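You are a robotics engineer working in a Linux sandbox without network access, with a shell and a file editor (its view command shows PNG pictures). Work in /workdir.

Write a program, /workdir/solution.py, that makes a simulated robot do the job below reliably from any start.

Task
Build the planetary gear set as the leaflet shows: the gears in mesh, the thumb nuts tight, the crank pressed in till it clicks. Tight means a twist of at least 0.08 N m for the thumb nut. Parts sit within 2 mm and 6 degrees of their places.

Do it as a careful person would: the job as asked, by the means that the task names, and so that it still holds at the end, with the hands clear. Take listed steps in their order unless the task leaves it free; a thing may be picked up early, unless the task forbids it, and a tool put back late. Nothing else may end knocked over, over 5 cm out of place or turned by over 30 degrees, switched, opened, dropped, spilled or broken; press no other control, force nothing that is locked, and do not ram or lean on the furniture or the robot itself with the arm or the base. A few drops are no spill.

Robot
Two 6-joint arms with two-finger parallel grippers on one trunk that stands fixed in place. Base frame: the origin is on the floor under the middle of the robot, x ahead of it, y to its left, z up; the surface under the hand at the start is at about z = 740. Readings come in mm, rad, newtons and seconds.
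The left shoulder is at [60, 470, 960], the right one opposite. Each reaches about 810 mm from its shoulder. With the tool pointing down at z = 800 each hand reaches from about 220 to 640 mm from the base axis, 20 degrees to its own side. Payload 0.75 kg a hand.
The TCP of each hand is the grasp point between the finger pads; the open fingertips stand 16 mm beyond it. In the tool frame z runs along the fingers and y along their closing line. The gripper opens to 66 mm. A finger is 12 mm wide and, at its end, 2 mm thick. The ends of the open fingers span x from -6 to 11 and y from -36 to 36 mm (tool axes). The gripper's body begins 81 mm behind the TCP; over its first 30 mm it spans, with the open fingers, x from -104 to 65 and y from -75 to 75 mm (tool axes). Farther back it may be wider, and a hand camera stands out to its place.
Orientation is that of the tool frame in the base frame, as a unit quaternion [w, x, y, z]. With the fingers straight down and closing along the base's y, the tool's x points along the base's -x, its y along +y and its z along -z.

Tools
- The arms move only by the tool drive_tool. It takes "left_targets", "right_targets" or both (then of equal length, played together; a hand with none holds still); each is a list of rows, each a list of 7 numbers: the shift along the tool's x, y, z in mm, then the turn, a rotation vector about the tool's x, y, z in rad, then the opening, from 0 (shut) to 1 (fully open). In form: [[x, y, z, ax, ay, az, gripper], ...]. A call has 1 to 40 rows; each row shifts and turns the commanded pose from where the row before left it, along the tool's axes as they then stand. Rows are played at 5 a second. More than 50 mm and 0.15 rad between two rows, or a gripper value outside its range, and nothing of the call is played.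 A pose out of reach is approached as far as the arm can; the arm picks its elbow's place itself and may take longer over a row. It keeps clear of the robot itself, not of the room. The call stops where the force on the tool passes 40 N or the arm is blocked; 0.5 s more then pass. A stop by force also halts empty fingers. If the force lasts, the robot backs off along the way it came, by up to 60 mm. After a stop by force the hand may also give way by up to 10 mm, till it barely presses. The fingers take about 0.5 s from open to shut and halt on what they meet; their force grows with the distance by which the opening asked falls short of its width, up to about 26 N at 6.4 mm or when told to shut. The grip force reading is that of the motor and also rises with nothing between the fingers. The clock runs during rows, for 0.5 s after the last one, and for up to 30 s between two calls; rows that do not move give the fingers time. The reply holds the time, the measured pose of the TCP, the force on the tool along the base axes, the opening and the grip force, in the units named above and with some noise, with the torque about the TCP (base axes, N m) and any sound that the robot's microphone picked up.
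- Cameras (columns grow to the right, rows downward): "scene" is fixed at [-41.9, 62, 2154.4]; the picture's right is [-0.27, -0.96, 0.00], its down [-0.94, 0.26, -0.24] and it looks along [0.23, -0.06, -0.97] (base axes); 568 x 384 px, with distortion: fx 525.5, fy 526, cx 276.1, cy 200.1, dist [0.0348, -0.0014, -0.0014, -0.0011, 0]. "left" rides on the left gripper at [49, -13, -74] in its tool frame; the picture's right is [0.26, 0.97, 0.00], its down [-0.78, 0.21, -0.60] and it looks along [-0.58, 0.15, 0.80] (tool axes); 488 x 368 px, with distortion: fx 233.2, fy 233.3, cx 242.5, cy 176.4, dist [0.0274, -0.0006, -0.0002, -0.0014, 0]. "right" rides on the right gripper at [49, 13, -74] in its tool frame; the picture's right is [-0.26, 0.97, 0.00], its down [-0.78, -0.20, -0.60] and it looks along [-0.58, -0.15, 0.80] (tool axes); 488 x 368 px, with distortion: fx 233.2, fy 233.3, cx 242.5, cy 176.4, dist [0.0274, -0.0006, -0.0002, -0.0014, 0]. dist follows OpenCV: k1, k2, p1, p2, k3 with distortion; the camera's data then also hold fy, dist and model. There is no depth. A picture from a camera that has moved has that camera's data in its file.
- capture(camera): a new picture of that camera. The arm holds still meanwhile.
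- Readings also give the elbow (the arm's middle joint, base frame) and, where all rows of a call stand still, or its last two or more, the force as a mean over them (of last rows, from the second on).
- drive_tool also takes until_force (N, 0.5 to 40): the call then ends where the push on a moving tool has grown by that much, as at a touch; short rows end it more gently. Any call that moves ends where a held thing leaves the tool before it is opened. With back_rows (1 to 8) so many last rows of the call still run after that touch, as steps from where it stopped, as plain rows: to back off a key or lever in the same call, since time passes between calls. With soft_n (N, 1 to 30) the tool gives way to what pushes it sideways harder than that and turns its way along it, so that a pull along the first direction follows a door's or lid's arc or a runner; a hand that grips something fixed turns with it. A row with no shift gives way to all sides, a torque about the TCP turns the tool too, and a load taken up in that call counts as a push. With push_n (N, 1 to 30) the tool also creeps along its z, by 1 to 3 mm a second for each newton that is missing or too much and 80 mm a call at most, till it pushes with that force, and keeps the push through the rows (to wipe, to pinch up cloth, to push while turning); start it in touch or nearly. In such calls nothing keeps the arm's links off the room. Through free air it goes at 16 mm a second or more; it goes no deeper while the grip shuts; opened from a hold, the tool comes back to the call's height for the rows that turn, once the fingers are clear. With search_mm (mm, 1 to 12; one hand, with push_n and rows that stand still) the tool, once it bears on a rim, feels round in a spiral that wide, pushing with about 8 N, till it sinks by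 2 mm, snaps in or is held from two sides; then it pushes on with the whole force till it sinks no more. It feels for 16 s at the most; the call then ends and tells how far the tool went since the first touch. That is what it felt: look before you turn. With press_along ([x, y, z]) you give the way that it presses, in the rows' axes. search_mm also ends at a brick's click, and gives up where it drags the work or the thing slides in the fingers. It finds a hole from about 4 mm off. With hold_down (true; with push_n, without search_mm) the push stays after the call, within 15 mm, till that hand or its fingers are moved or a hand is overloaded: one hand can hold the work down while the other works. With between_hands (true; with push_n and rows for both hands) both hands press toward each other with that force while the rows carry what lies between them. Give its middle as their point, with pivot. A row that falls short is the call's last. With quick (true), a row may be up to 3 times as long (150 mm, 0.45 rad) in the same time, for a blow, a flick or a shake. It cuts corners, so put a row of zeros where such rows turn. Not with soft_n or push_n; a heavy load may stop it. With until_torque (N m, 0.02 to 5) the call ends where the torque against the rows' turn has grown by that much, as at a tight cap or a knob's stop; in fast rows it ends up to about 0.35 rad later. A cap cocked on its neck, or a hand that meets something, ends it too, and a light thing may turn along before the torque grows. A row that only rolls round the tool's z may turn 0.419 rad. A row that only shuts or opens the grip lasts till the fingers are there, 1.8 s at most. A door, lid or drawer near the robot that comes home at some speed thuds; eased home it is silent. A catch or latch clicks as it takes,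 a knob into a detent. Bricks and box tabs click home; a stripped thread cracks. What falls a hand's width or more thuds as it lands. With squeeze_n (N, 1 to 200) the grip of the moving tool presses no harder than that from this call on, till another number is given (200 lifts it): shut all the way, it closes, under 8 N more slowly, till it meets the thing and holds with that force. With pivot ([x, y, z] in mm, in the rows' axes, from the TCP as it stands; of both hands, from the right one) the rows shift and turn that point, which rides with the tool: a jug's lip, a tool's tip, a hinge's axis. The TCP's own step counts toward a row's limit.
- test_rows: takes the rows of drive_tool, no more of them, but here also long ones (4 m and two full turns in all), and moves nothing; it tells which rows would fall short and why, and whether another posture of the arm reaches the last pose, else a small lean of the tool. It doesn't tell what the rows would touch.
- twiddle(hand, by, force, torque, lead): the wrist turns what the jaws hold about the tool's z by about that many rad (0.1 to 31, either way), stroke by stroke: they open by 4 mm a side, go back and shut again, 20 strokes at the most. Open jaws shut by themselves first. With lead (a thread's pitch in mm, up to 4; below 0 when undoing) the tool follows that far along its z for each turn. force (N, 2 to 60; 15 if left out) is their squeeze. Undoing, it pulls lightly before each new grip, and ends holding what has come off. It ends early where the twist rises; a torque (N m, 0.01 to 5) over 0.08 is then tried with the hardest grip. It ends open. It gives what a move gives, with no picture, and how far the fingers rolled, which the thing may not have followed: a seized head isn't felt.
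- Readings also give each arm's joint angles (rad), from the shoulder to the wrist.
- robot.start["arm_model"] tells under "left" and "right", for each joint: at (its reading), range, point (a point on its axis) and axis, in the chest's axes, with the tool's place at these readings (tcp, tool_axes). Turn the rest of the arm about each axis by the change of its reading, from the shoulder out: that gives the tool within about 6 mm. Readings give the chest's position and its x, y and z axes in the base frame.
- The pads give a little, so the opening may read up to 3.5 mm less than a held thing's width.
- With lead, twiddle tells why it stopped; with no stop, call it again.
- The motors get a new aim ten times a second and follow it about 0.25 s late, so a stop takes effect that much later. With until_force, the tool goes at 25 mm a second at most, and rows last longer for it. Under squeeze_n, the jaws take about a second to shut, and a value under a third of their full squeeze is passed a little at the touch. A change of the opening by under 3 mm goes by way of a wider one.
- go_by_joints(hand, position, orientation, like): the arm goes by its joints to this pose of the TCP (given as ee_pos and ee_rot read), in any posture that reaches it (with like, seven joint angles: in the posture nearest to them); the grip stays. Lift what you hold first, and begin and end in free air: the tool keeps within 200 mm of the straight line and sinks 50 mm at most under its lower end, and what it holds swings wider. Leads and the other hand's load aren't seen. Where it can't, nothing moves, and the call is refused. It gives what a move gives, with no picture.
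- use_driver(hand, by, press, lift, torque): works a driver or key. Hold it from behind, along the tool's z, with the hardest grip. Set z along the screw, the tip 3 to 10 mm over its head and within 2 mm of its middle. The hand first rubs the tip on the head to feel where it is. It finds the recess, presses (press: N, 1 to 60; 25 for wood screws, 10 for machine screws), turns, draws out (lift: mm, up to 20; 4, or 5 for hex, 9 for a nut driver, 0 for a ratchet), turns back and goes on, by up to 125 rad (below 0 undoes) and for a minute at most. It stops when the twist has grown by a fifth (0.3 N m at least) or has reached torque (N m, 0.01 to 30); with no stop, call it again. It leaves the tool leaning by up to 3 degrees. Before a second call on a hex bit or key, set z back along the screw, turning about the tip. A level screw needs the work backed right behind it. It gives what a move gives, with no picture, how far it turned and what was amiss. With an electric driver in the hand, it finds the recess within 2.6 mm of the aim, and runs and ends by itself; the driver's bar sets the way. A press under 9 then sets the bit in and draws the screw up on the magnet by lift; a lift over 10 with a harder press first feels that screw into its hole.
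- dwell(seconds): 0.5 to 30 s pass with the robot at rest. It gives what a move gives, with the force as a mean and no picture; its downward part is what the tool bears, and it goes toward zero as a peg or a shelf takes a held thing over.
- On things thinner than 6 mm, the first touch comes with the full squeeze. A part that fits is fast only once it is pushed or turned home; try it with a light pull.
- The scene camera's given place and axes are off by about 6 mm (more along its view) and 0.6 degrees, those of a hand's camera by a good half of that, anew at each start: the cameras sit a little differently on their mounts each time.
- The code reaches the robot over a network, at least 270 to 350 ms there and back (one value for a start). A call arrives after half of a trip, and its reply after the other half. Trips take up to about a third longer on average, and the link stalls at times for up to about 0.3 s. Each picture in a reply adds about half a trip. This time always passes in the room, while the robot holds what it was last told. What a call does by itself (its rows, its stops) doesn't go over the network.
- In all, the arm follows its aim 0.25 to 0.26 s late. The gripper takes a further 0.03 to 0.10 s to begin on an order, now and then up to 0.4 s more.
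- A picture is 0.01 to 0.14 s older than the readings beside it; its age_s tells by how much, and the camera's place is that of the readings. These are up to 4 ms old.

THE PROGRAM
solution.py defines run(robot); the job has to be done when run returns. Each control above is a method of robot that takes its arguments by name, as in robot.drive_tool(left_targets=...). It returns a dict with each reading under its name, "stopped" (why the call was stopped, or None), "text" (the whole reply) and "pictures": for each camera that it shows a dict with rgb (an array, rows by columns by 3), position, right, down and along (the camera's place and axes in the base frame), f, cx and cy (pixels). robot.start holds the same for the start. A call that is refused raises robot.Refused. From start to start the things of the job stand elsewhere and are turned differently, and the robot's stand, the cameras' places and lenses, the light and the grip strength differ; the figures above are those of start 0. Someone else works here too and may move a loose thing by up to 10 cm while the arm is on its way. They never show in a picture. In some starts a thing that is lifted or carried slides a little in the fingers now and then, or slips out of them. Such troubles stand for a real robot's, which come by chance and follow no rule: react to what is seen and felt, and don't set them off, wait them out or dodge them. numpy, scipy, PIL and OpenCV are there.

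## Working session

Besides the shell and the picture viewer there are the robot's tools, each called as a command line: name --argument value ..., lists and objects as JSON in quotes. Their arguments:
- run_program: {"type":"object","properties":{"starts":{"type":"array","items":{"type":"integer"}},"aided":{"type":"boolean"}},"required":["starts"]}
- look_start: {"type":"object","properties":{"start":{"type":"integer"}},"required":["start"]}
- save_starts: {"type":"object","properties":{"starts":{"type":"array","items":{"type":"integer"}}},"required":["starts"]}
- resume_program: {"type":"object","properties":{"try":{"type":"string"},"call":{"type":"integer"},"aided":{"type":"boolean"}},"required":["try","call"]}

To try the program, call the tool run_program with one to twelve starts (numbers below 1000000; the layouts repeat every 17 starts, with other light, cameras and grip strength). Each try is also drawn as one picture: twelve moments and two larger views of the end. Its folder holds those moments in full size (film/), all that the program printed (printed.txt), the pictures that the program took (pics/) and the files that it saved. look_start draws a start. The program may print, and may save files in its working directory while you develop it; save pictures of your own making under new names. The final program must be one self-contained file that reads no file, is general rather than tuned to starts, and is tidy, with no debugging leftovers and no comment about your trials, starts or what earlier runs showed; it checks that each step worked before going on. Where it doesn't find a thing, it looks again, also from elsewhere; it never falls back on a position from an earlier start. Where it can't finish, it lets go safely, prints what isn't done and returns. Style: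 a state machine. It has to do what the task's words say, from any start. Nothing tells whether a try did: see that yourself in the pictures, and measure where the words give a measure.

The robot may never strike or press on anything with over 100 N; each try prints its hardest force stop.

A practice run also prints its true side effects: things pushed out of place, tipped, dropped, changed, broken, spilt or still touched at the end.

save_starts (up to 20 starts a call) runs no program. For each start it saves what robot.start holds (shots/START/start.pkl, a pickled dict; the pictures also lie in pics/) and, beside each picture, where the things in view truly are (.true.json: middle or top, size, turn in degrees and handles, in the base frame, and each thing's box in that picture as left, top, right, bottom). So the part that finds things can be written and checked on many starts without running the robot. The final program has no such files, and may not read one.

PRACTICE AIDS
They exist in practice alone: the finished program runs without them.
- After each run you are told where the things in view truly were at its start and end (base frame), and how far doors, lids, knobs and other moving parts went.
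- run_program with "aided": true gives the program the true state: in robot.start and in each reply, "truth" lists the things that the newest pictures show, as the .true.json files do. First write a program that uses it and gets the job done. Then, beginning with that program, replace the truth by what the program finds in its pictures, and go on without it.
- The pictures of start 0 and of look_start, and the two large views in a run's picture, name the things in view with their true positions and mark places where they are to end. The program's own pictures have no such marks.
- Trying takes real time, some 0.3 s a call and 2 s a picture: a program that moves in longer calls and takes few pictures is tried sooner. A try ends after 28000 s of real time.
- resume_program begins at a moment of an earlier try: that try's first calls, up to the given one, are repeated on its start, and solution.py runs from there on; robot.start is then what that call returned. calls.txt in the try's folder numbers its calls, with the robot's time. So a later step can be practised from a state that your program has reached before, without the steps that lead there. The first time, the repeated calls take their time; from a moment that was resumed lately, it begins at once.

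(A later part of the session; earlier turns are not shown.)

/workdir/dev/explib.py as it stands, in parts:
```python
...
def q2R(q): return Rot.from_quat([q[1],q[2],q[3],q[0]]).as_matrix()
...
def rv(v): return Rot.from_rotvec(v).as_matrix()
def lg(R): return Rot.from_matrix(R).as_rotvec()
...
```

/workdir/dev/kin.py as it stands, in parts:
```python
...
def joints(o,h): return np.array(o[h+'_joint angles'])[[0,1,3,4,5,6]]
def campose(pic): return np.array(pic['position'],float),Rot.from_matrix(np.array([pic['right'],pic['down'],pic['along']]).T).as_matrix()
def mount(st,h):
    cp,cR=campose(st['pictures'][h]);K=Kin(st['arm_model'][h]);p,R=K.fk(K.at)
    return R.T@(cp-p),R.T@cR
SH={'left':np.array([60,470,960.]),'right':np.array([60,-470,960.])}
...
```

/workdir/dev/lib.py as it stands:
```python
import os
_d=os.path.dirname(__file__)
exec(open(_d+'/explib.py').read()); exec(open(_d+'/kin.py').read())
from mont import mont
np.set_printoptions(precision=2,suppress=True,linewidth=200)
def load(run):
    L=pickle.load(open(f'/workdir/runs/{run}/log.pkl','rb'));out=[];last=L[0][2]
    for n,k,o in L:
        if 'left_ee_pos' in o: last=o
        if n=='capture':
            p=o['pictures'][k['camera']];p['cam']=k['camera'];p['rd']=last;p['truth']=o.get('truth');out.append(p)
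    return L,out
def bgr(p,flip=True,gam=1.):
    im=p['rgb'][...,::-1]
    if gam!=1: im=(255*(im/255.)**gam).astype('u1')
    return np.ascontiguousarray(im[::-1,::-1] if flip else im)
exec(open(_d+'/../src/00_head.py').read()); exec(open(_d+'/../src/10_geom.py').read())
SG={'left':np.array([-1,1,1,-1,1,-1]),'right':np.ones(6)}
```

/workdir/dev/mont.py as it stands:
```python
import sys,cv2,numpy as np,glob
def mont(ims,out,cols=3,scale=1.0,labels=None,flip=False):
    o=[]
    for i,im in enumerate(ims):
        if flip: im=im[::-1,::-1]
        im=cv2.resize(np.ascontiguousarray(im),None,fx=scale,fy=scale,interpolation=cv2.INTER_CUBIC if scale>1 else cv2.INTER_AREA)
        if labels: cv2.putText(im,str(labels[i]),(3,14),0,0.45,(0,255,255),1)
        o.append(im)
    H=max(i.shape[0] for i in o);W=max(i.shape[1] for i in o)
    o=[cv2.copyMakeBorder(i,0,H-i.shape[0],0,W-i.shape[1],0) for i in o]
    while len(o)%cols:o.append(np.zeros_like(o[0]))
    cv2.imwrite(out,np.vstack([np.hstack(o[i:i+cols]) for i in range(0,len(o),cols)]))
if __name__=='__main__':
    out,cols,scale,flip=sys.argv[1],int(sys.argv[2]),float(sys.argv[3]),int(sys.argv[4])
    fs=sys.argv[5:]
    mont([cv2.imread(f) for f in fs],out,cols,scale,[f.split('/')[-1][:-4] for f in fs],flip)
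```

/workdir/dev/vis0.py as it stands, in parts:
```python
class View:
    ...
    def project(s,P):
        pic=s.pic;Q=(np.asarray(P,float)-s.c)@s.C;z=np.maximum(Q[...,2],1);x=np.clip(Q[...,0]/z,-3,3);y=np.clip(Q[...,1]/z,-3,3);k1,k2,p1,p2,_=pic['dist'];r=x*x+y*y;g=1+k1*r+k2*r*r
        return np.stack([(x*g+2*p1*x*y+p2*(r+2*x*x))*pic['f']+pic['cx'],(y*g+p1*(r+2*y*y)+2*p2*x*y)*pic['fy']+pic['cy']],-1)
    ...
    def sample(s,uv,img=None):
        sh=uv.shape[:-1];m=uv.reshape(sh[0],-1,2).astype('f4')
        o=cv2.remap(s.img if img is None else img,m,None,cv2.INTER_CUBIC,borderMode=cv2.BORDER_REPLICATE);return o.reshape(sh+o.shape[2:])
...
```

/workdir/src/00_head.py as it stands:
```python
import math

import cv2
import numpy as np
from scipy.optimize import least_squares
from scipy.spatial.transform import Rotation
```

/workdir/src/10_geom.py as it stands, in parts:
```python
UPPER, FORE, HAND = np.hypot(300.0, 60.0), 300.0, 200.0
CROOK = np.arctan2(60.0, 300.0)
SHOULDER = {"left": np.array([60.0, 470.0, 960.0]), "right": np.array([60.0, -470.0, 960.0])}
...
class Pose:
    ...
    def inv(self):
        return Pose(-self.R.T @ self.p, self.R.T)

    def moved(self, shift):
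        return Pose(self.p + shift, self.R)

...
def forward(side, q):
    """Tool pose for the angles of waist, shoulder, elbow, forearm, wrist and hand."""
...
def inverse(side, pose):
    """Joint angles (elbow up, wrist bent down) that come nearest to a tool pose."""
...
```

run_program --starts '[3,6,1,2,16,19]' --aided true

```text
start 3: the program ran to its end; ended at 62 s after 40 calls; force stops 0; side effects: none; picture: runs/006_start3/film.png
truly, at the start (base frame, mm): gear set base middle [388.0, 29.0, 775.0], turned -96.0 degrees; ball bearing middle [306.0, 321.0, 756.0], turned -90.0 degrees; ball bearing middle [306.0, 276.0, 756.0], turned -90.0 degrees; ball bearing middle [306.0, 231.0, 756.0], turned -90.0 degrees; ball bearing middle [306.0, 186.0, 756.0], turned -90.0 degrees; ring gear middle [418.0, -140.0, 747.0], turned -175.0 degrees; planet gear middle [245.0, -154.0, 751.0], turned 72.0 degrees; spacer sleeve middle [530.0, 229.0, 753.0], turned 91.0 degrees; planet gear middle [405.0, -306.0, 751.0], turned 31.0 degrees; spacer sleeve middle [516.0, -22.0, 753.0], turned 99.0 degrees; planet gear middle [315.0, -326.0, 751.0], turned 151.0 degrees; spacer sleeve middle [273.0, 380.0, 753.0], turned 109.0 degrees; guide roller middle [465.0, 171.0, 750.0], turned -78.0 degrees; guide roller middle [249.0, 271.0, 750.0], turned -83.0 degrees; guide roller middle [225.0, 342.0, 750.0], turned -175.0 degrees; sun gear middle [500.0, 320.0, 763.0], turned -49.0 degrees
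truly, at the end (base frame, mm): gear set base middle [388.0, 29.0, 775.0], turned -96.0 degrees; ball bearing middle [306.0, 321.0, 756.0], turned -90.0 degrees; ball bearing middle [306.0, 276.0, 756.0], turned -90.0 degrees; ball bearing middle [306.0, 231.0, 756.0], turned -90.0 degrees; ball bearing middle [306.0, 186.0, 756.0], turned -90.0 degrees; ring gear middle [418.0, -140.0, 747.0], turned -175.0 degrees; planet gear middle [245.0, -154.0, 751.0], turned 72.0 degrees; spacer sleeve middle [530.0, 229.0, 753.0], turned 91.0 degrees; planet gear middle [405.0, -306.0, 751.0], turned 31.0 degrees; spacer sleeve middle [516.0, -22.0, 753.0], turned 99.0 degrees; planet gear middle [315.0, -326.0, 751.0], turned 151.0 degrees; spacer sleeve middle [273.0, 380.0, 753.0], turned 109.0 degrees; guide roller middle [465.0, 171.0, 750.0], turned -78.0 degrees; guide roller middle [249.0, 271.0, 750.0], turned -83.0 degrees; guide roller middle [225.0, 342.0, 750.0], turned -175.0 degrees; sun gear middle [500.0, 320.0, 763.0], turned -49.0 degrees

start 6: the program ran to its end; ended at 23 s after 16 calls; force stops 0; side effects: none; picture: runs/006_start6/film.png
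truly, at the start (base frame, mm): gear set base middle [414.0, 2.0, 775.0], turned -87.0 degrees; ball bearing middle [461.0, 281.0, 756.0], turned -76.0 degrees; ball bearing middle [473.0, 238.0, 756.0], turned -76.0 degrees; ball bearing middle [484.0, 194.0, 756.0], turned -76.0 degrees; ball bearing middle [495.0, 151.0, 756.0], turned -76.0 degrees; ring gear middle [483.0, -186.0, 747.0], turned 144.0 degrees; planet gear middle [283.0, -168.0, 751.0], turned -144.0 degrees; spacer sleeve middle [348.0, 376.0, 753.0], turned 40.0 degrees; planet gear middle [250.0, -72.0, 751.0], turned 151.0 degrees; spacer sleeve middle [296.0, 58.0, 753.0], turned -154.0 degrees; planet gear middle [337.0, -278.0, 751.0], turned 16.0 degrees; spacer sleeve middle [392.0, 357.0, 753.0], turned -54.0 degrees; guide roller middle [298.0, 330.0, 750.0], turned 148.0 degrees; guide roller middle [585.0, -2.0, 750.0], turned -152.0 degrees; guide roller middle [243.0, 57.0, 750.0], turned 108.0 degrees; sun gear middle [238.0, 169.0, 763.0], turned -45.0 degrees
truly, at the end (base frame, mm): gear set base middle [371.0, -30.0, 775.0], turned -100.0 degrees; ball bearing middle [461.0, 281.0, 756.0], turned -76.0 degrees; ball bearing middle [473.0, 238.0, 756.0], turned -76.0 degrees; ball bearing middle [484.0, 194.0, 756.0], turned -76.0 degrees; ball bearing middle [495.0, 151.0, 756.0], turned -76.0 degrees; ring gear middle [483.0, -186.0, 747.0], turned 144.0 degrees; planet gear middle [283.0, -168.0, 751.0], turned -144.0 degrees; spacer sleeve middle [348.0, 376.0, 753.0], turned 40.0 degrees; planet gear middle [250.0, -72.0, 751.0], turned 151.0 degrees; spacer sleeve middle [296.0, 58.0, 753.0], turned -154.0 degrees; spacer sleeve middle [392.0, 357.0, 753.0],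 turned -54.0 degrees; guide roller middle [298.0, 330.0, 750.0], turned 148.0 degrees; guide roller middle [585.0, -2.0, 750.0], turned -152.0 degrees; guide roller middle [243.0, 57.0, 750.0], turned 108.0 degrees; sun gear middle [238.0, 169.0, 763.0], turned -45.0 degrees; spider plate middle [559.0, -392.0, 744.0], turned -122.0 degrees
5 grip t 8.3 right [402.7 -23.9 811.8] err [1.4 2.8 6. ] [ 0.6 -0.5  0.1] F [2.5, 2.9, 5.7] T [-0.26, 0.06, -0.07] gap 7.0 32.9 None []
6 drag t 9.8 right [401.8 -25.  811.5] err [10.5  4.6  5.7] [ 1.3 -1.1 -0.2] F [11.0, 12.0, 2.4] T [0.08, -0.01, 0.09] gap 7.0 33.3 None []
7 drag t 11.2 right [396.1 -31.  811.7] err [14.8  1.6  5.9] [ 1.1 -1.1 -0.8] F [13.2, 11.4, 2.4] T [-0.04, 0.14, 0.05] gap 7.0 33.3 None []
8 drag t 12.8 right [389.2 -36.3 811.6] err [17.8 -0.8  5.8] [ 1.1 -1.2 -1. ] F [13.0, 10.5, 2.3] T [-0.08, 0.09, 0.01] gap 7.0 33.4 None []
9 drag t 14.2 right [381.3 -41.4 811.6] err [19.9 -2.9  5.8] [ 0.8 -1.2 -1.4] F [11.1, 8.9, -0.2] T [-0.14, 0.15, 0.05] gap 7.4 32.8 None []
10 drag t 15.7 right [373.2 -45.7 811.7] err [21.8 -4.3  5.9] [ 0.6 -1.3 -1.6] F [12.7, 8.2, 2.1] T [-0.06, 0.1, -0.01] gap 7.4 32.8 None []
11 drag t 17.1 right [364.7 -49.2 811.5] err [23.3 -4.8  5.7] [ 0.8 -1.2 -1.7] F [12.6, 7.0, 2.0] T [-0.03, 0.18, 0.03] gap 7.4 33.2 None []
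12 drag t 18.6 right [355.2 -53.  811.5] err [23.8 -5.6  5.7] [ 0.6 -1.3 -1.8] F [12.1, 7.3, 1.7] T [-0.07, 0.04, 0.04] gap 7.4 33.0 None []

start 1: the program ran to its end; ended at 81 s after 51 calls; force stops 0; side effects: none; picture: runs/006_start1/film.png
truly, at the start (base frame, mm): gear set base middle [479.0, 29.0, 775.0], turned -84.0 degrees; ball bearing middle [452.0, 364.0, 756.0], turned -92.0 degrees; ball bearing middle [451.0, 319.0, 756.0], turned -92.0 degrees; ball bearing middle [450.0, 274.0, 756.0], turned -92.0 degrees; ball bearing middle [449.0, 229.0, 756.0], turned -92.0 degrees; ring gear middle [508.0, -142.0, 747.0], turned -100.0 degrees; planet gear middle [377.0, -165.0, 751.0], turned 174.0 degrees; spacer sleeve middle [413.0, 152.0, 753.0], turned 75.0 degrees; planet gear middle [288.0, -126.0, 751.0], turned 96.0 degrees; spacer sleeve middle [630.0, 144.0, 753.0], turned 4.0 degrees; planet gear middle [616.0, 2.0, 751.0], turned -78.0 degrees; spacer sleeve middle [285.0, 298.0, 753.0], turned -4.0 degrees; guide roller middle [393.0, 422.0, 750.0], turned 169.0 degrees; guide roller middle [615.0, 317.0, 750.0], turned -72.0 degrees; guide roller middle [389.0, 242.0, 750.0], turned 170.0 degrees; sun gear middle [292.0, 143.0, 763.0], turned 109.0 degrees
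truly, at the end (base frame, mm): gear set base middle [479.0, 29.0, 775.0], turned -84.0 degrees; ball bearing middle [452.0, 364.0, 756.0], turned -92.0 degrees; ball bearing middle [451.0, 319.0, 756.0], turned -92.0 degrees; ball bearing middle [450.0, 274.0, 756.0], turned -92.0 degrees; ball bearing middle [449.0, 229.0, 756.0], turned -92.0 degrees; ring gear middle [508.0, -142.0, 747.0], turned -100.0 degrees; planet gear middle [377.0, -165.0, 751.0], turned 174.0 degrees; spacer sleeve middle [413.0, 152.0, 753.0], turned 75.0 degrees; planet gear middle [288.0, -126.0, 751.0], turned 96.0 degrees; spacer sleeve middle [630.0, 144.0, 753.0], turned 4.0 degrees; planet gear middle [616.0, 2.0, 751.0], turned -78.0 degrees; spacer sleeve middle [285.0, 298.0, 753.0], turned -4.0 degrees; guide roller middle [393.0, 422.0, 750.0], turned 169.0 degrees; guide roller middle [615.0, 317.0, 750.0], turned -72.0 degrees; guide roller middle [389.0, 242.0, 750.0], turned 170.0 degrees; sun gear middle [292.0, 143.0, 763.0], turned 109.0 degrees
1 joints t 1.3 left [328.7 298.9 943.9] err [-1.3 -1.1 -6.1] [0.7 1.1 0.1] F [7.0, -5.7, 0.6] T [-0.03, 0.09, 0.09] gap 66.0 0.0 None []
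2 joints t 3.4 right [ 329.1 -298.7  943.5] err [-0.9  1.3 -6.5] [-0.5  1.  -0. ] F [5.7, 5.2, 0.0] T [-0.03, 0.06, -0.07] gap 66.0 0.1 None []

start 2: the program ran to its end; ended at 82 s after 51 calls; force stops 0; side effects: none; picture: runs/006_start2/film.png
truly, at the start (base frame, mm): gear set base middle [534.0, 91.0, 775.0], turned -85.0 degrees; ball bearing middle [504.0, 402.0, 756.0], turned -90.0 degrees; ball bearing middle [504.0, 357.0, 756.0], turned -90.0 degrees; ball bearing middle [504.0, 313.0, 756.0], turned -92.0 degrees; ball bearing middle [504.0, 268.0, 756.0], turned -90.0 degrees; ring gear middle [622.0, -101.0, 747.0], turned -116.0 degrees; planet gear middle [427.0, 269.0, 751.0], turned 20.0 degrees; spacer sleeve middle [669.0, 210.0, 753.0], turned 54.0 degrees; planet gear middle [524.0, -247.0, 751.0], turned 67.0 degrees; spacer sleeve middle [680.0, 130.0, 753.0], turned -133.0 degrees; planet gear middle [459.0, -52.0, 751.0], turned 25.0 degrees; spacer sleeve middle [551.0, 370.0, 759.0], turned 104.0 degrees; guide roller middle [352.0, 162.0, 750.0], turned -170.0 degrees; guide roller middle [391.0, -20.0, 750.0], turned 7.0 degrees; guide roller middle [398.0, 354.0, 750.0], turned -5.0 degrees; sun gear middle [608.0, 214.0, 763.0], turned 48.0 degrees
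truly, at the end (base frame, mm): gear set base middle [534.0, 91.0, 775.0], turned -85.0 degrees; ball bearing middle [504.0, 402.0, 756.0], turned -90.0 degrees; ball bearing middle [504.0, 357.0, 756.0], turned -90.0 degrees; ball bearing middle [504.0, 313.0, 756.0], turned -92.0 degrees; ball bearing middle [504.0, 268.0, 756.0], turned -90.0 degrees; ring gear middle [622.0, -101.0, 747.0], turned -116.0 degrees; planet gear middle [427.0, 269.0, 751.0], turned 20.0 degrees; spacer sleeve middle [669.0, 210.0, 753.0], turned 54.0 degrees; planet gear middle [524.0, -247.0, 751.0], turned 67.0 degrees; spacer sleeve middle [680.0, 130.0, 753.0], turned -133.0 degrees; planet gear middle [459.0, -52.0, 751.0], turned 25.0 degrees; spacer sleeve middle [551.0, 370.0, 759.0], turned 104.0 degrees; guide roller middle [352.0, 162.0, 750.0], turned -170.0 degrees; guide roller middle [391.0, -20.0, 750.0], turned 7.0 degrees; guide roller middle [398.0, 354.0, 750.0], turned -5.0 degrees; sun gear middle [608.0, 214.0, 763.0], turned 48.0 degrees
1 joints t 1.4 left [329.9 300.4 943.6] err [-0.1  0.4 -6.4] [0.5 1.3 0.5] F [6.4, -4.6, 0.4] T [0.1, 0.03, 0.04] gap 66.0 0.0 None []
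2 joints t 3.1 right [ 328.7 -298.6  943.3] err [-1.3  1.4 -6.7] [-0.6  1.  -0.3] F [6.4, 4.6, 0.6] T [0.01, 0.05, -0.13] gap 66.0 0.1 None []

start 16: the program ran to its end; ended at 83 s after 51 calls; force stops 0; side effects: none; picture: runs/006_start16/film.png
truly, at the start (base frame, mm): gear set base middle [603.0, 52.0, 775.0], turned -78.0 degrees; ball bearing middle [568.0, 355.0, 756.0], turned -83.0 degrees; ball bearing middle [573.0, 310.0, 756.0], turned -83.0 degrees; ball bearing middle [579.0, 265.0, 756.0], turned -83.0 degrees; ball bearing middle [584.0, 221.0, 756.0], turned -83.0 degrees; ring gear middle [611.0, -150.0, 747.0], turned -149.0 degrees; planet gear middle [359.0, 50.0, 751.0], turned -162.0 degrees; spacer sleeve middle [670.0, 231.0, 759.0], turned -6.0 degrees; planet gear middle [498.0, -371.0, 751.0], turned -124.0 degrees; spacer sleeve middle [371.0, 272.0, 753.0], turned 55.0 degrees; planet gear middle [318.0, -217.0, 751.0], turned 9.0 degrees; spacer sleeve middle [399.0, 238.0, 753.0], turned 24.0 degrees; guide roller middle [412.0, -8.0, 750.0], turned -108.0 degrees; guide roller middle [462.0, 213.0, 750.0], turned -135.0 degrees; guide roller middle [446.0, 436.0, 750.0], turned -116.0 degrees; sun gear middle [476.0, 279.0, 763.0], turned -47.0 degrees
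truly, at the end (base frame, mm): gear set base middle [603.0, 52.0, 775.0], turned -78.0 degrees; ball bearing middle [573.0, 310.0, 756.0], turned -83.0 degrees; ball bearing middle [579.0, 265.0, 756.0], turned -83.0 degrees; ball bearing middle [584.0, 221.0, 756.0], turned -83.0 degrees; ring gear middle [611.0, -150.0, 747.0], turned -149.0 degrees; planet gear middle [359.0, 50.0, 751.0], turned -162.0 degrees; spacer sleeve middle [670.0, 231.0, 759.0], turned -6.0 degrees; planet gear middle [498.0, -371.0, 751.0], turned -124.0 degrees; spacer sleeve middle [371.0, 272.0, 753.0], turned 55.0 degrees; planet gear middle [318.0, -217.0, 751.0], turned 9.0 degrees; spacer sleeve middle [399.0, 238.0, 753.0], turned 24.0 degrees; guide roller middle [412.0, -8.0, 750.0], turned -108.0 degrees; guide roller middle [462.0, 213.0, 750.0], turned -135.0 degrees; guide roller middle [446.0, 436.0, 750.0], turned -116.0 degrees; sun gear middle [476.0, 279.0, 763.0], turned -47.0 degrees; spider plate middle [466.0, -145.0, 744.0], turned 43.0 degrees
1 joints t 1.8 left [329.1 299.4 942.8] err [-0.9 -0.6 -7.2] [0.9 1.2 0. ] F [6.1, -5.4, -0.5] T [0.13, 0.04, 0.1] gap 65.9 0.0 None []
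2 joints t 3.5 right [ 328.1 -298.2  943.3] err [-1.9  1.8 -6.7] [-0.8  1.   0.1] F [5.3, 4.9, -0.5] T [0.0, 0.11, -0.1] gap 65.9 0.0 None []

start 19: the program ran to its end; ended at 85 s after 51 calls; force stops 0; side effects: none; picture: runs/006_start19/film.png
truly, at the start (base frame, mm): gear set base middle [534.0, 91.0, 775.0], turned -85.0 degrees; ball bearing middle [504.0, 402.0, 756.0], turned -90.0 degrees; ball bearing middle [504.0, 357.0, 756.0], turned -90.0 degrees; ball bearing middle [504.0, 313.0, 756.0], turned -92.0 degrees; ball bearing middle [504.0, 268.0, 756.0], turned -90.0 degrees; ring gear middle [622.0, -101.0, 747.0], turned -116.0 degrees; planet gear middle [427.0, 269.0, 751.0], turned 20.0 degrees; spacer sleeve middle [669.0, 210.0, 753.0], turned 54.0 degrees; planet gear middle [524.0, -247.0, 751.0], turned 67.0 degrees; spacer sleeve middle [680.0, 130.0, 753.0], turned -133.0 degrees; planet gear middle [459.0, -52.0, 751.0], turned 25.0 degrees; spacer sleeve middle [551.0, 370.0, 759.0], turned 104.0 degrees; guide roller middle [352.0, 162.0, 750.0], turned -170.0 degrees; guide roller middle [391.0, -20.0, 750.0], turned 7.0 degrees; guide roller middle [398.0, 354.0, 750.0], turned -5.0 degrees; sun gear middle [608.0, 214.0, 763.0], turned 48.0 degrees
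truly, at the end (base frame, mm): gear set base middle [534.0, 91.0, 775.0], turned -85.0 degrees; ball bearing middle [504.0, 313.0, 756.0], turned -92.0 degrees; ball bearing middle [504.0, 268.0, 756.0], turned -90.0 degrees; ring gear middle [622.0, -101.0, 747.0], turned -116.0 degrees; planet gear middle [427.0, 269.0, 751.0], turned 20.0 degrees; spacer sleeve middle [669.0, 210.0, 753.0], turned 54.0 degrees; planet gear middle [524.0, -247.0, 751.0], turned 67.0 degrees; spacer sleeve middle [680.0, 130.0, 753.0], turned -133.0 degrees; planet gear middle [459.0, -52.0, 751.0], turned 25.0 degrees; spacer sleeve middle [551.0, 370.0, 759.0], turned 104.0 degrees; guide roller middle [352.0, 162.0, 750.0], turned -170.0 degrees; guide roller middle [391.0, -20.0, 750.0], turned 7.0 degrees; guide roller middle [398.0, 354.0, 750.0], turned -5.0 degrees; sun gear middle [608.0, 214.0, 763.0], turned 48.0 degrees; spider plate middle [436.0, -313.0, 744.0], turned -152.0 degrees; thumb nut middle [683.0, 275.0, 747.0], turned -85.0 degrees
1 joints t 1.7 left [328.8 299.3 943.4] err [-1.2 -0.7 -6.6] [0.7 1.1 0.4] F [5.2, -5.1, 0.2] T [0.01, 0.09, 0.12] gap 66.1 0.0 None []
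2 joints t 3.6 right [ 328.6 -298.8  943.2] err [-1.4  1.2 -6.8] [-0.8  1.2 -0.1] F [6.4, 4.7, -0.4] T [-0.03, 0.02, -0.14] gap 66.1 0.1 None []
```

```bash
cd /workdir
cat > /tmp/a.py <<'EOF'
import sys; sys.path.insert(0,'dev')
from lib import *
np.set_printoptions(precision=1)
A={}
for s in (1,2,16,19):
  L,P=load(f'006_start{s}')
  for h in SH:
    E=[];Q=[]
    for n,k,o in L:
        if n=='go_by_joints' and k['hand']==h: T=Pose(k['position'],q2R(k['orientation']))
        if n=='drive_tool':
            for r in k[h+'_targets']: T=T@Pose(r[:3],rv(r[3:6]))
        if n in('drive_tool','dwell'): q=joints(o,h)*SG[h];E.append(1000*(q-inverse(h,T)));Q.append(q)
    A[s,h]=np.array(E).reshape(7,7,6);Q=np.array(Q).reshape(7,7,6)
    E=A[s,h];print(s,h,'centre',((E[:,2]+E[:,4])/2).mean(0),'band',((E[:,4]-E[:,2])/2).mean(0))
for h in SH:
  E=np.array([A[s,h] for s in (1,2,16,19)])
  for i in range(7): print(Q[i,5].round(2).tolist(),'c',((E[:,i,2]+E[:,i,4])/2).mean(0),'b',((E[:,i,4]-E[:,i,2])/2).mean(0),'bfast',((E[:,i,3]-E[:,i,1])/2).mean(0),'creep',(E[:,i,6]-E[:,i,5]).mean(0),'sd',E[:,i,1:6].std(0).mean(0))
L,P=load('006_start3');mont([bgr(p,gam=.75) for p in P[:12]],'v/a.png',4,.95);mont([bgr(p)[100:,80:420] for p in P[12:]],'v/b.png',3,1.7)
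EOF
python3 /tmp/a.py
```

```text
1 left centre [ 0.4 20.3  8.7 -1.4 -0.8  2.2] band [  3.8  13.6 -12.1   3.6   5.5   3.6]
1 right centre [-0.3 22.3  5.3 -1.6  1.8 -0.6] band [ 4.8 11.1 -7.6  3.4  0.3  3.1]
2 left centre [ 0.3 20.4  8.3  0.1 -0.2  1.5] band [ 3.4 12.5 -8.9  3.8  2.1  2.9]
2 right centre [-0.  21.8  6.  -1.8  1.4  0.4] band [ 4.5 12.9 -9.3  3.8  2.3  2.9]
16 left centre [ 0.3 20.9  7.9  0.2 -0.1  1. ] band [ 4.8 13.4 -9.8  3.5  4.2  5.4]
16 right centre [ 0.3 20.5  8.1 -2.1 -0.5 -0.6] band [ 5.5 12.7 -9.   4.   2.9  2.1]
19 left centre [ 0.6 21.8  6.2 -0.7  2.5  1.2] band [ 3.4 12.  -8.1  4.   1.9  2.9]
19 right centre [ 0.8 22.3  5.2 -1.4  2.   0.2] band [ 4.9 12.4 -8.4  3.1  2.   3.7]
[0.25, -0.1, 2.43, -0.0, 0.82, 0.0] c [ 0.4 11.4  6.5  0.9  0.5  2.8] b [  3.4   8.1 -10.3   3.4   4.4   3. ] bfast [ 4.1  8.5 -9.7  3.6  3.1  4.8] creep [ 0.5  0.5 -1.2  0.   0.5  0.5] sd [2.  1.2 1.6 2.2 2.5 3.8]
[0.24, 0.19, 2.06, -0.0, 0.91, -1.05] c [ 0.2 14.9  8.1 -1.6 -2.2  0.7] b [ 3.2  9.6 -8.9  4.9  3.1  2.7] bfast [ 5.1 10.4 -9.9  2.6  2.6  4.2] creep [ 0.   0.5 -1.2  0.   0.8  0. ] sd [1.9 1.6 2.2 2.3 2.3 2.6]
[0.25, 0.47, 1.62, -0.0, 1.08, 1.04] c [ 0.7 21.5  5.5  0.4  1.9  1.7] b [  3.7  13.2 -10.1   5.1   3.6   4.6] bfast [  4.1  13.4 -10.4   2.5   2.3   5.3] creep [ 0.   0.8 -1.7  1.   0.7  0. ] sd [1.  1.3 2.6 1.7 2.8 1.6]
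[0.25, 0.73, 1.16, -0.0, 1.28, -0.0] c [ 0.4 25.3  6.4  0.6  2.   0.7] b [ 4.4 14.7 -9.2  2.4  2.7  4. ] bfast [ 3.6 14.4 -8.7  3.1  3.   4.2] creep [ 0.   0.  -0.5  0.   0.   0.3] sd [1.  1.8 3.9 1.9 3.2 1.7]
[0.25, 0.98, 0.7, -0.0, 1.5, -1.57] c [ 0.  24.8 13.4 -1.5 -3.   1.2] b [  4.   17.3 -11.7   3.8   5.7   4.1] bfast [  2.7  16.2 -10.2   3.6   2.7   5. ] creep [ 0.5  0.  -0.2  0.   0.   0.5] sd [0.5 2.4 5.6 1.5 4.6 1.5]
[0.25, 0.75, 1.17, -0.0, 0.9, -0.0] c [ 0.  26.   7.4 -0.   2.8  0.5] b [ 4.  15.1 -9.6  2.5  2.8  2.7] bfast [ 2.5 13.7 -8.2  3.5  2.2  3.6] creep [ 0.   0.5 -2.   0.2  1.3  0.8] sd [1.  1.7 3.2 3.  2.7 2. ]
[0.17, 0.46, 1.68, 0.28, 0.75, -0.79] c [ 0.9 22.   7.1 -2.   0.4  2.8] b [ 4.  12.1 -8.2  4.   1.7  4.7] bfast [ 3.9 12.4 -9.4  2.4  2.4  6.1] creep [ 0.   0.3 -1.   0.5  0.3  1. ] sd [1.  1.1 2.4 1.9 2.8 3.4]
[0.25, -0.1, 2.43, -0.0, 0.82, 0.0] c [ 0.1 12.9  5.  -0.4 -0.2  0.7] b [ 3.6  6.4 -8.3  5.9  2.1  1. ] bfast [ 4.6  6.1 -7.7  4.9  0.9  2.6] creep [ 0.5  0.5 -1.   0.5  0.   0. ] sd [2.1 1.8 1.6 1.7 1.6 3.3]
[0.24, 0.19, 2.06, -0.0, 0.91, -1.05] c [-0.9 16.5  5.5 -1.5  1.2 -2.2] b [ 4.4  9.3 -8.   4.8  2.   1.6] bfast [ 5.2  8.6 -8.4  4.8  2.6  4.9] creep [ 0.3  1.  -1.5  1.   1.   0.5] sd [1.  1.8 2.2 2.5 2.6 2. ]
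[0.25, 0.47, 1.62, -0.0, 1.08, 1.04] c [-0.4 20.8  5.9 -0.   1.  -0.3] b [ 4.4 13.  -9.5  1.   2.   3.1] bfast [ 4.1 13.2 -9.4  4.1  1.4  3.6] creep [ 0.   0.5 -1.2  2.   0.7  1.7] sd [1.4 1.4 2.8 2.6 2.4 1.6]
[0.25, 0.73, 1.16, -0.0, 1.28, -0.0] c [ 0.5 24.9  6.9 -0.9  1.6 -1.5] b [ 5.2 14.6 -8.2  5.6  1.1  3.7] bfast [ 3.7 14.4 -8.9  4.9  2.7  3.2] creep [ 0.   0.  -1.3  0.2 -1.   0. ] sd [0.9 1.8 3.2 1.8 3.3 2.3]
[0.25, 0.98, 0.7, -0.0, 1.5, -1.57] c [ 0.4 28.3  5.7 -3.5  0.2 -0.6] b [  5.1  16.7 -10.1   3.5   3.2   4.1] bfast [ 3.  16.1 -9.4  4.8  1.4  3.2] creep [ 0.   0.5 -0.2  0.5  0.5  0.5] sd [1.3 2.2 4.1 2.3 2.4 1.9]
[0.25, 0.75, 1.17, -0.0, 0.9, -0.0] c [ 0.5 26.5  7.2 -3.   3.8  0.9] b [ 5.7 13.1 -6.1  2.8  0.5  3.6] bfast [ 3.5 13.9 -8.   4.5  2.2  4.1] creep [ 1.   0.5 -0.8  1.5  1.5  0.5] sd [0.9 1.9 2.9 1.7 2.3 2.4]
[0.17, 0.46, 1.68, 0.28, 0.75, -0.79] c [ 1.1 22.   6.9 -3.   0.5  1.9] b [ 5.9 12.6 -9.7  1.5  2.1  3.6] bfast [ 5.1 13.2 -9.1  2.6  0.9  4.4] creep [ 0.5  0.2 -0.8  0.5  1.   0. ] sd [0.7 1.8 2.1 2.  3.2 2.9]
```

View /workdir/v/a.png

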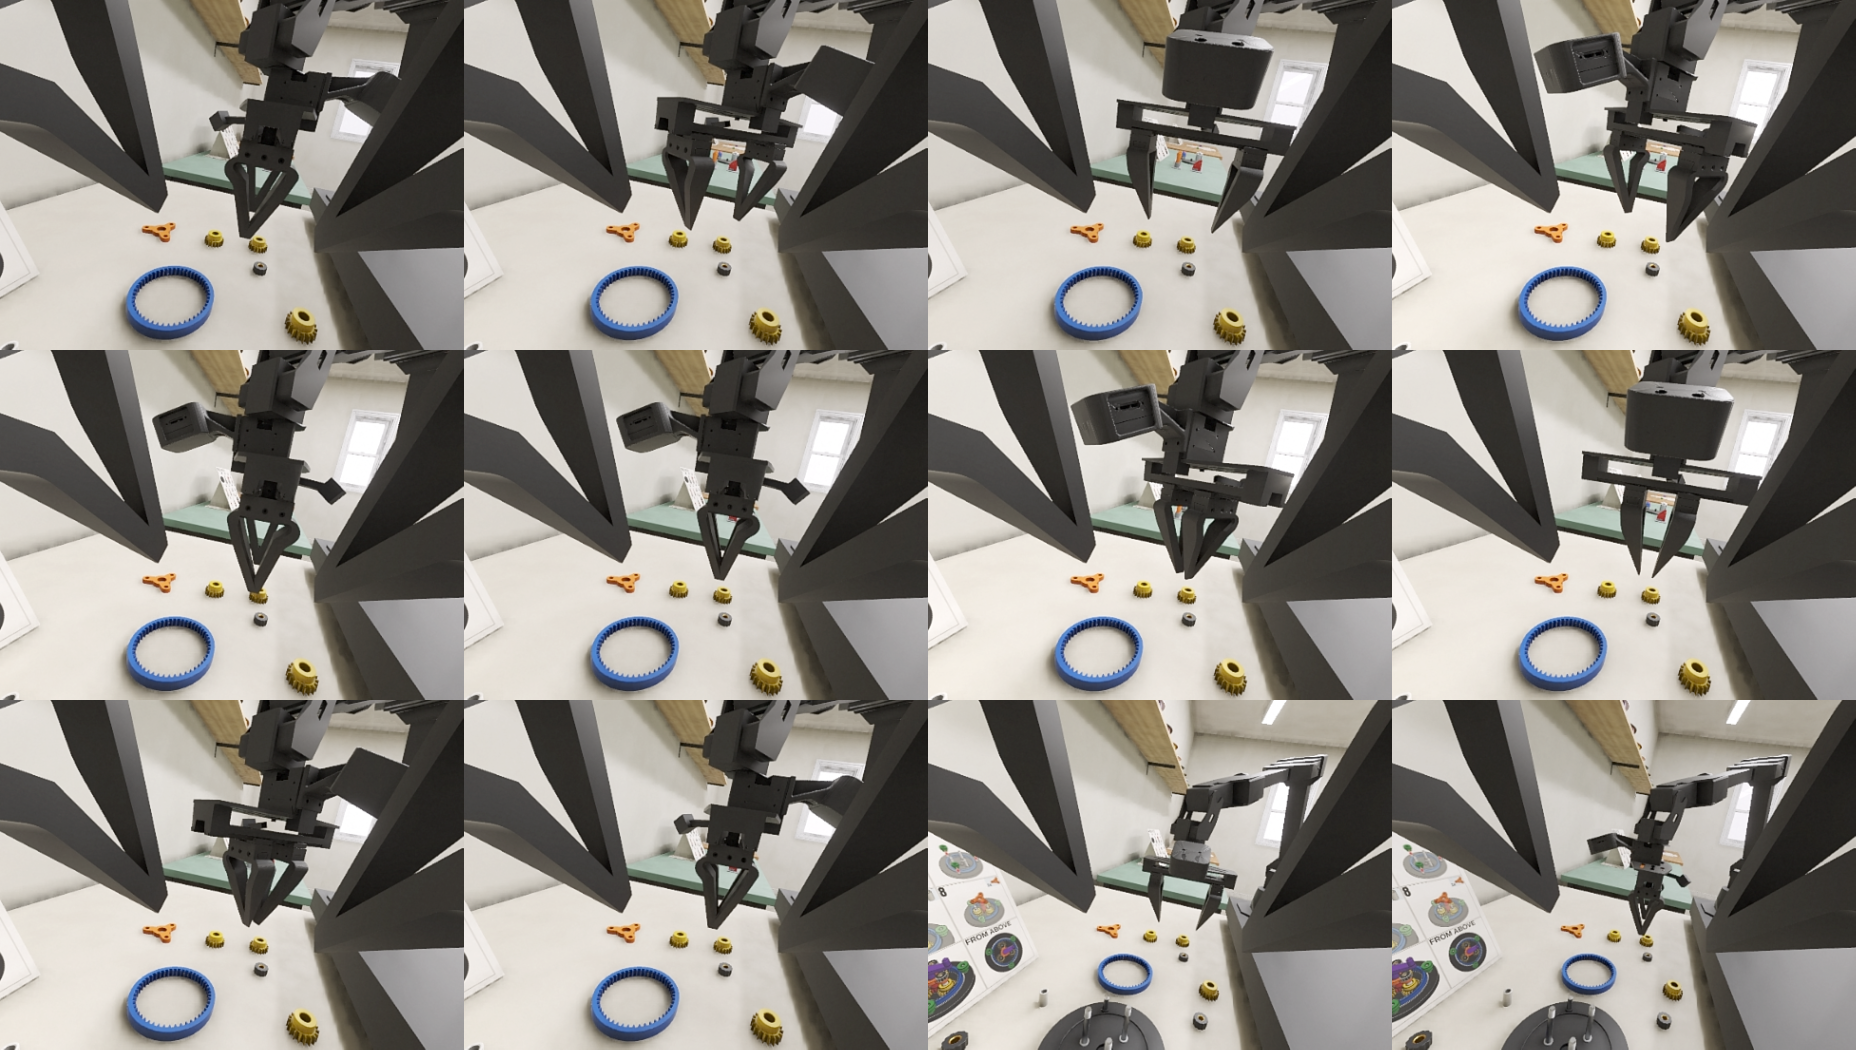

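View /workdir/v/b.png

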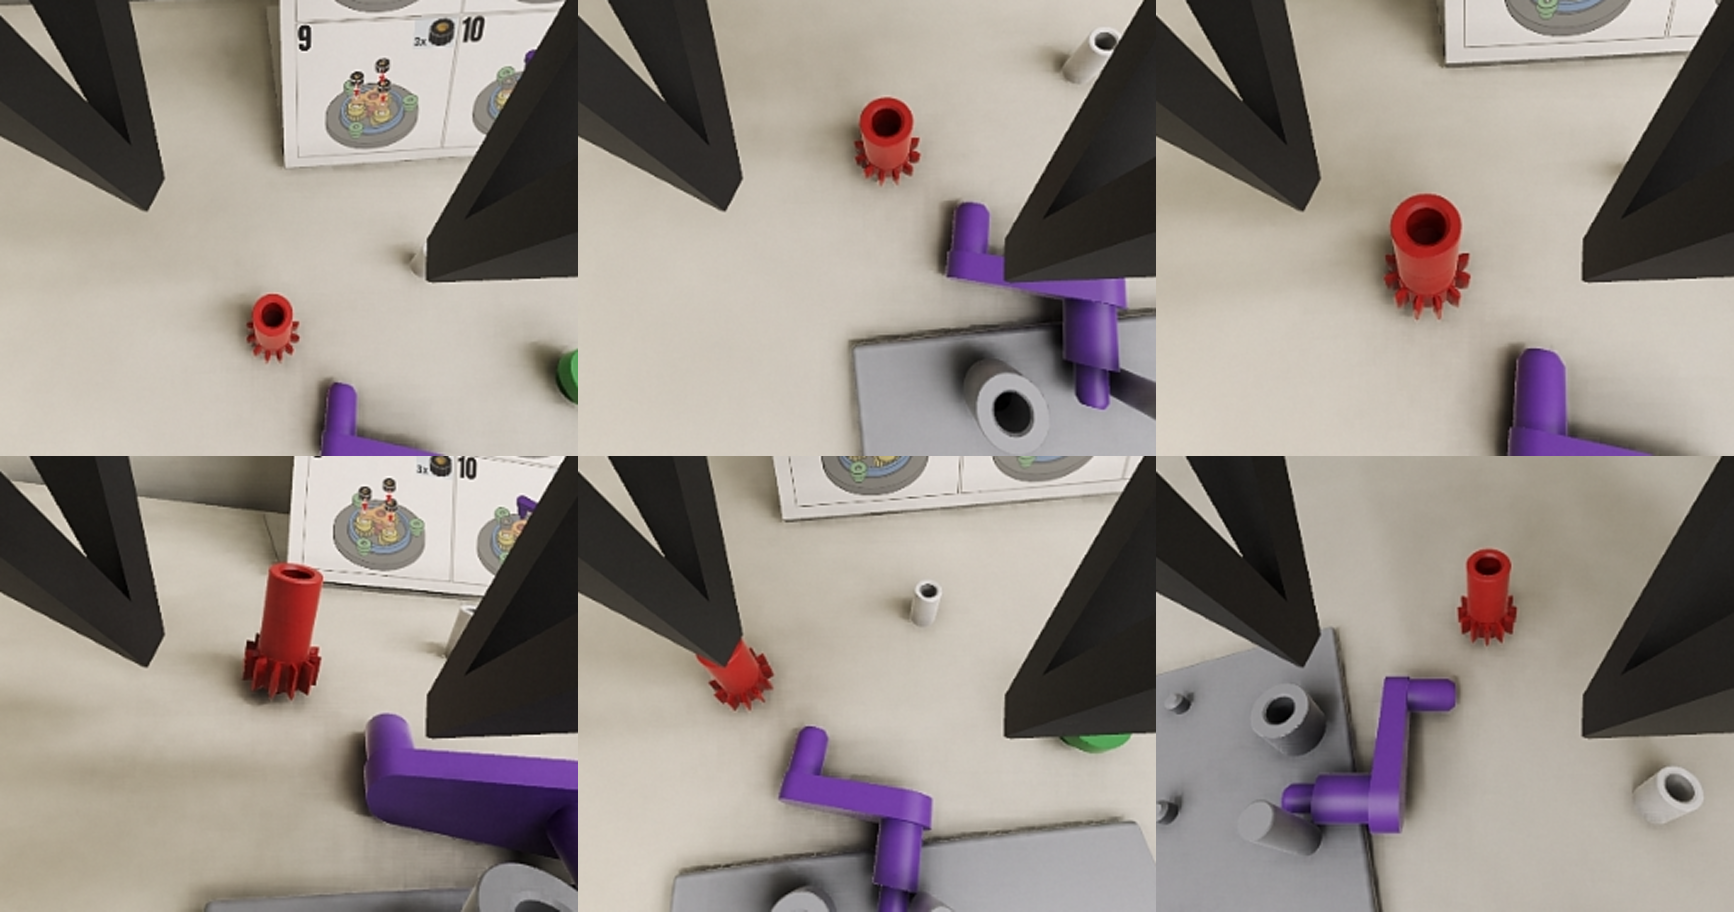

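```bash
cd /workdir && sed -i 's/np.hypot(300.0, 60.0)/np.hypot(300.0, 59.55)/; s/np.arctan2(60.0, 300.0)/np.arctan2(59.55, 300.0)/' src/10_geom.py && cat > /tmp/a.py <<'EOF'
import sys; sys.path.insert(0,'dev')
from lib import *
for h in SH:
    M=[]
    for s in range(17):
        o=pickle.load(open(f'shots/{s}/start.pkl','rb'));m=o['arm_model'][h]
        q=np.array(m['at'])[[0,1,3,4,5,6]]*SG[h];T=forward(h,q);c,C=campose(o['pictures'][h])
        M.append(np.r_[T.p-m['tcp']-[0,0,960],T.p-o[h+'_ee_pos'],T.R.T@(c-T.p),1000*lg(T.R.T@C),1000*(joints(o,h)*SG[h]-q)])
    print(np.mean(M,0),'\n',np.std(M,0))
    print({(o['pictures'][h]['f'],o['pictures'][h]['cx'],o['pictures'][h]['cy'],o['pictures'][h]['dist'][0]) for o in [pickle.load(open(f'shots/{s}/start.pkl','rb')) for s in range(17)]})
EOF
python3 /tmp/a.py
cat > dev/cal0.py <<'EOF'
CAL={(3,'left'):([-1.22,-0.38,0.75,2.74,-0.3,0.96],[-3.32,2.2,4.24,-0.05,0.01,-0.06]),(3,'right'):([-1.19,-0.17,0.06,0.89,2.12,-2.67],[3.09,0.77,2.74,-0.4,-0.01,-0.03]),
(6,'left'):([1.16,-0.25,0.53,-2.32,-1.5,5.34],[1.87,0.69,-0.22,0.08,-0.02,-0.12]),(6,'right'):([0.19,-0.11,0.22,0.02,-0.56,0.67],[-3.57,-3.34,5.21,-0.07,0.,0.08]),
(11,'left'):([0.12,-0.23,0.27,0.56,-1.,-2.36],[-0.44,1.73,1.3,-0.43,-0.62,0.01]),(11,'right'):([-0.15,0.2,-0.08,-0.65,0.76,3.26],[2.06,0.54,-3.75,0.22,0.07,0.02]),
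(15,'left'):([1.29,0.55,-0.72,-2.36,-0.73,-1.58],[-1.68,0.21,2.33,-0.31,-0.37,0.05]),(15,'right'):([-0.11,0.09,-0.1,-0.49,0.9,-2.51],[-0.1,-2.48,-0.6,-0.09,0.,0.02])}
_st=pickle.load(open('/workdir/shots/0/start.pkl','rb'))
MN={h:Pose(*mount(_st,h)) for h in SH}
def truecam(s,pic):
    h=pic['cam'];dq,m=CAL[s,h];T=forward(h,inverse(h,Pose(*campose(pic))@MN[h].inv())+np.radians(dq)*SG[h]).moved([0,0,.77])
    return T@Pose(MN[h].p+m[:3],rv(np.radians(m[3:]))@MN[h].R)
def tview(s,pic):
    T=truecam(s,pic);return View(pic,(T.p,T.R))
def ortho(v,o,ex,ey,hw,hh,k=6,gam=.7,grid=10):
    P=np.array(o)+np.arange(-hw,hw,1/k)[None,:,None]*np.array(ex)-np.arange(-hh,hh,1/k)[:,None,None]*np.array(ey)
    im=(255*(np.clip(v.sample(v.project(P)),0,255)/255)**gam).astype('u1')[...,::-1].copy()
    for x in range(-hw//grid*grid,hw,grid):
        for y in range(-hh//grid*grid,hh,grid): cv2.drawMarker(im,((x+hw)*k,(y+hh)*k),(0,0,255) if x==0 or y==0 else (255,255,0),cv2.MARKER_CROSS,5)
    return im
EOF
cat > /tmp/b.py <<'EOF'
import sys; sys.path.insert(0,'dev')
from lib import *
exec(open('dev/vis0.py').read());exec(open('dev/cal0.py').read())
L,P=load('006_start3');ims=[]
for i,ax in((4,0),(5,0),(2,1),(7,1)):
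    v=tview(3,P[i]);T=forward('right',joints(P[i]['rd'],'right')+np.radians(CAL[3,'right'][0])).moved([0,0,.77]);c=T.inv()(v.c);g=P[i]['rd']['right_finger_gap'];print(c,g)
    o=[0,np.sign(c[1])*g/2,-30] if ax==0 else [0,0,-30]
    ims.append(ortho(v,T(o),T.R[:,ax],-T.R[:,2],70,60,6,.5))
mont(ims,'v/a.png',2)
EOF
python3 /tmp/b.py
```

```text
[  -0.08    0.02   -0.25   -0.1     0.06   -0.26   48.49  -12.91  -74.23 -544.25 -418.78 1263.55   -0.1    -0.11   -0.29   -0.04    0.1    -0.09] 
 [0.03 0.03 0.04 0.13 0.11 0.08 0.08 0.1  0.13 0.88 1.1  0.85 0.66 0.51 0.6  0.57 0.6  0.58]
{(233.2, 242.5, 176.4, np.float64(0.0274))}
[  -0.07   -0.     -0.25   -0.08    0.07   -0.24   48.34   12.75  -74.43 -448.42 -582.99 1760.06    0.07   -0.19   -0.23    0.23   -0.04   -0.14] 
 [0.03 0.04 0.03 0.12 0.13 0.07 0.37 0.52 0.09 1.02 1.19 0.68 0.6  0.52 0.68 0.64 0.49 0.53]
{(233.2, 242.5, 176.4, np.float64(0.0274))}
[ -0.72 219.09 -83.24] 66.1
[ -0.82 218.99 -83.24] 13.0
[-218.89   -2.44  -82.71] 66.1
[-219.47    1.5   -84.24] 13.0
```

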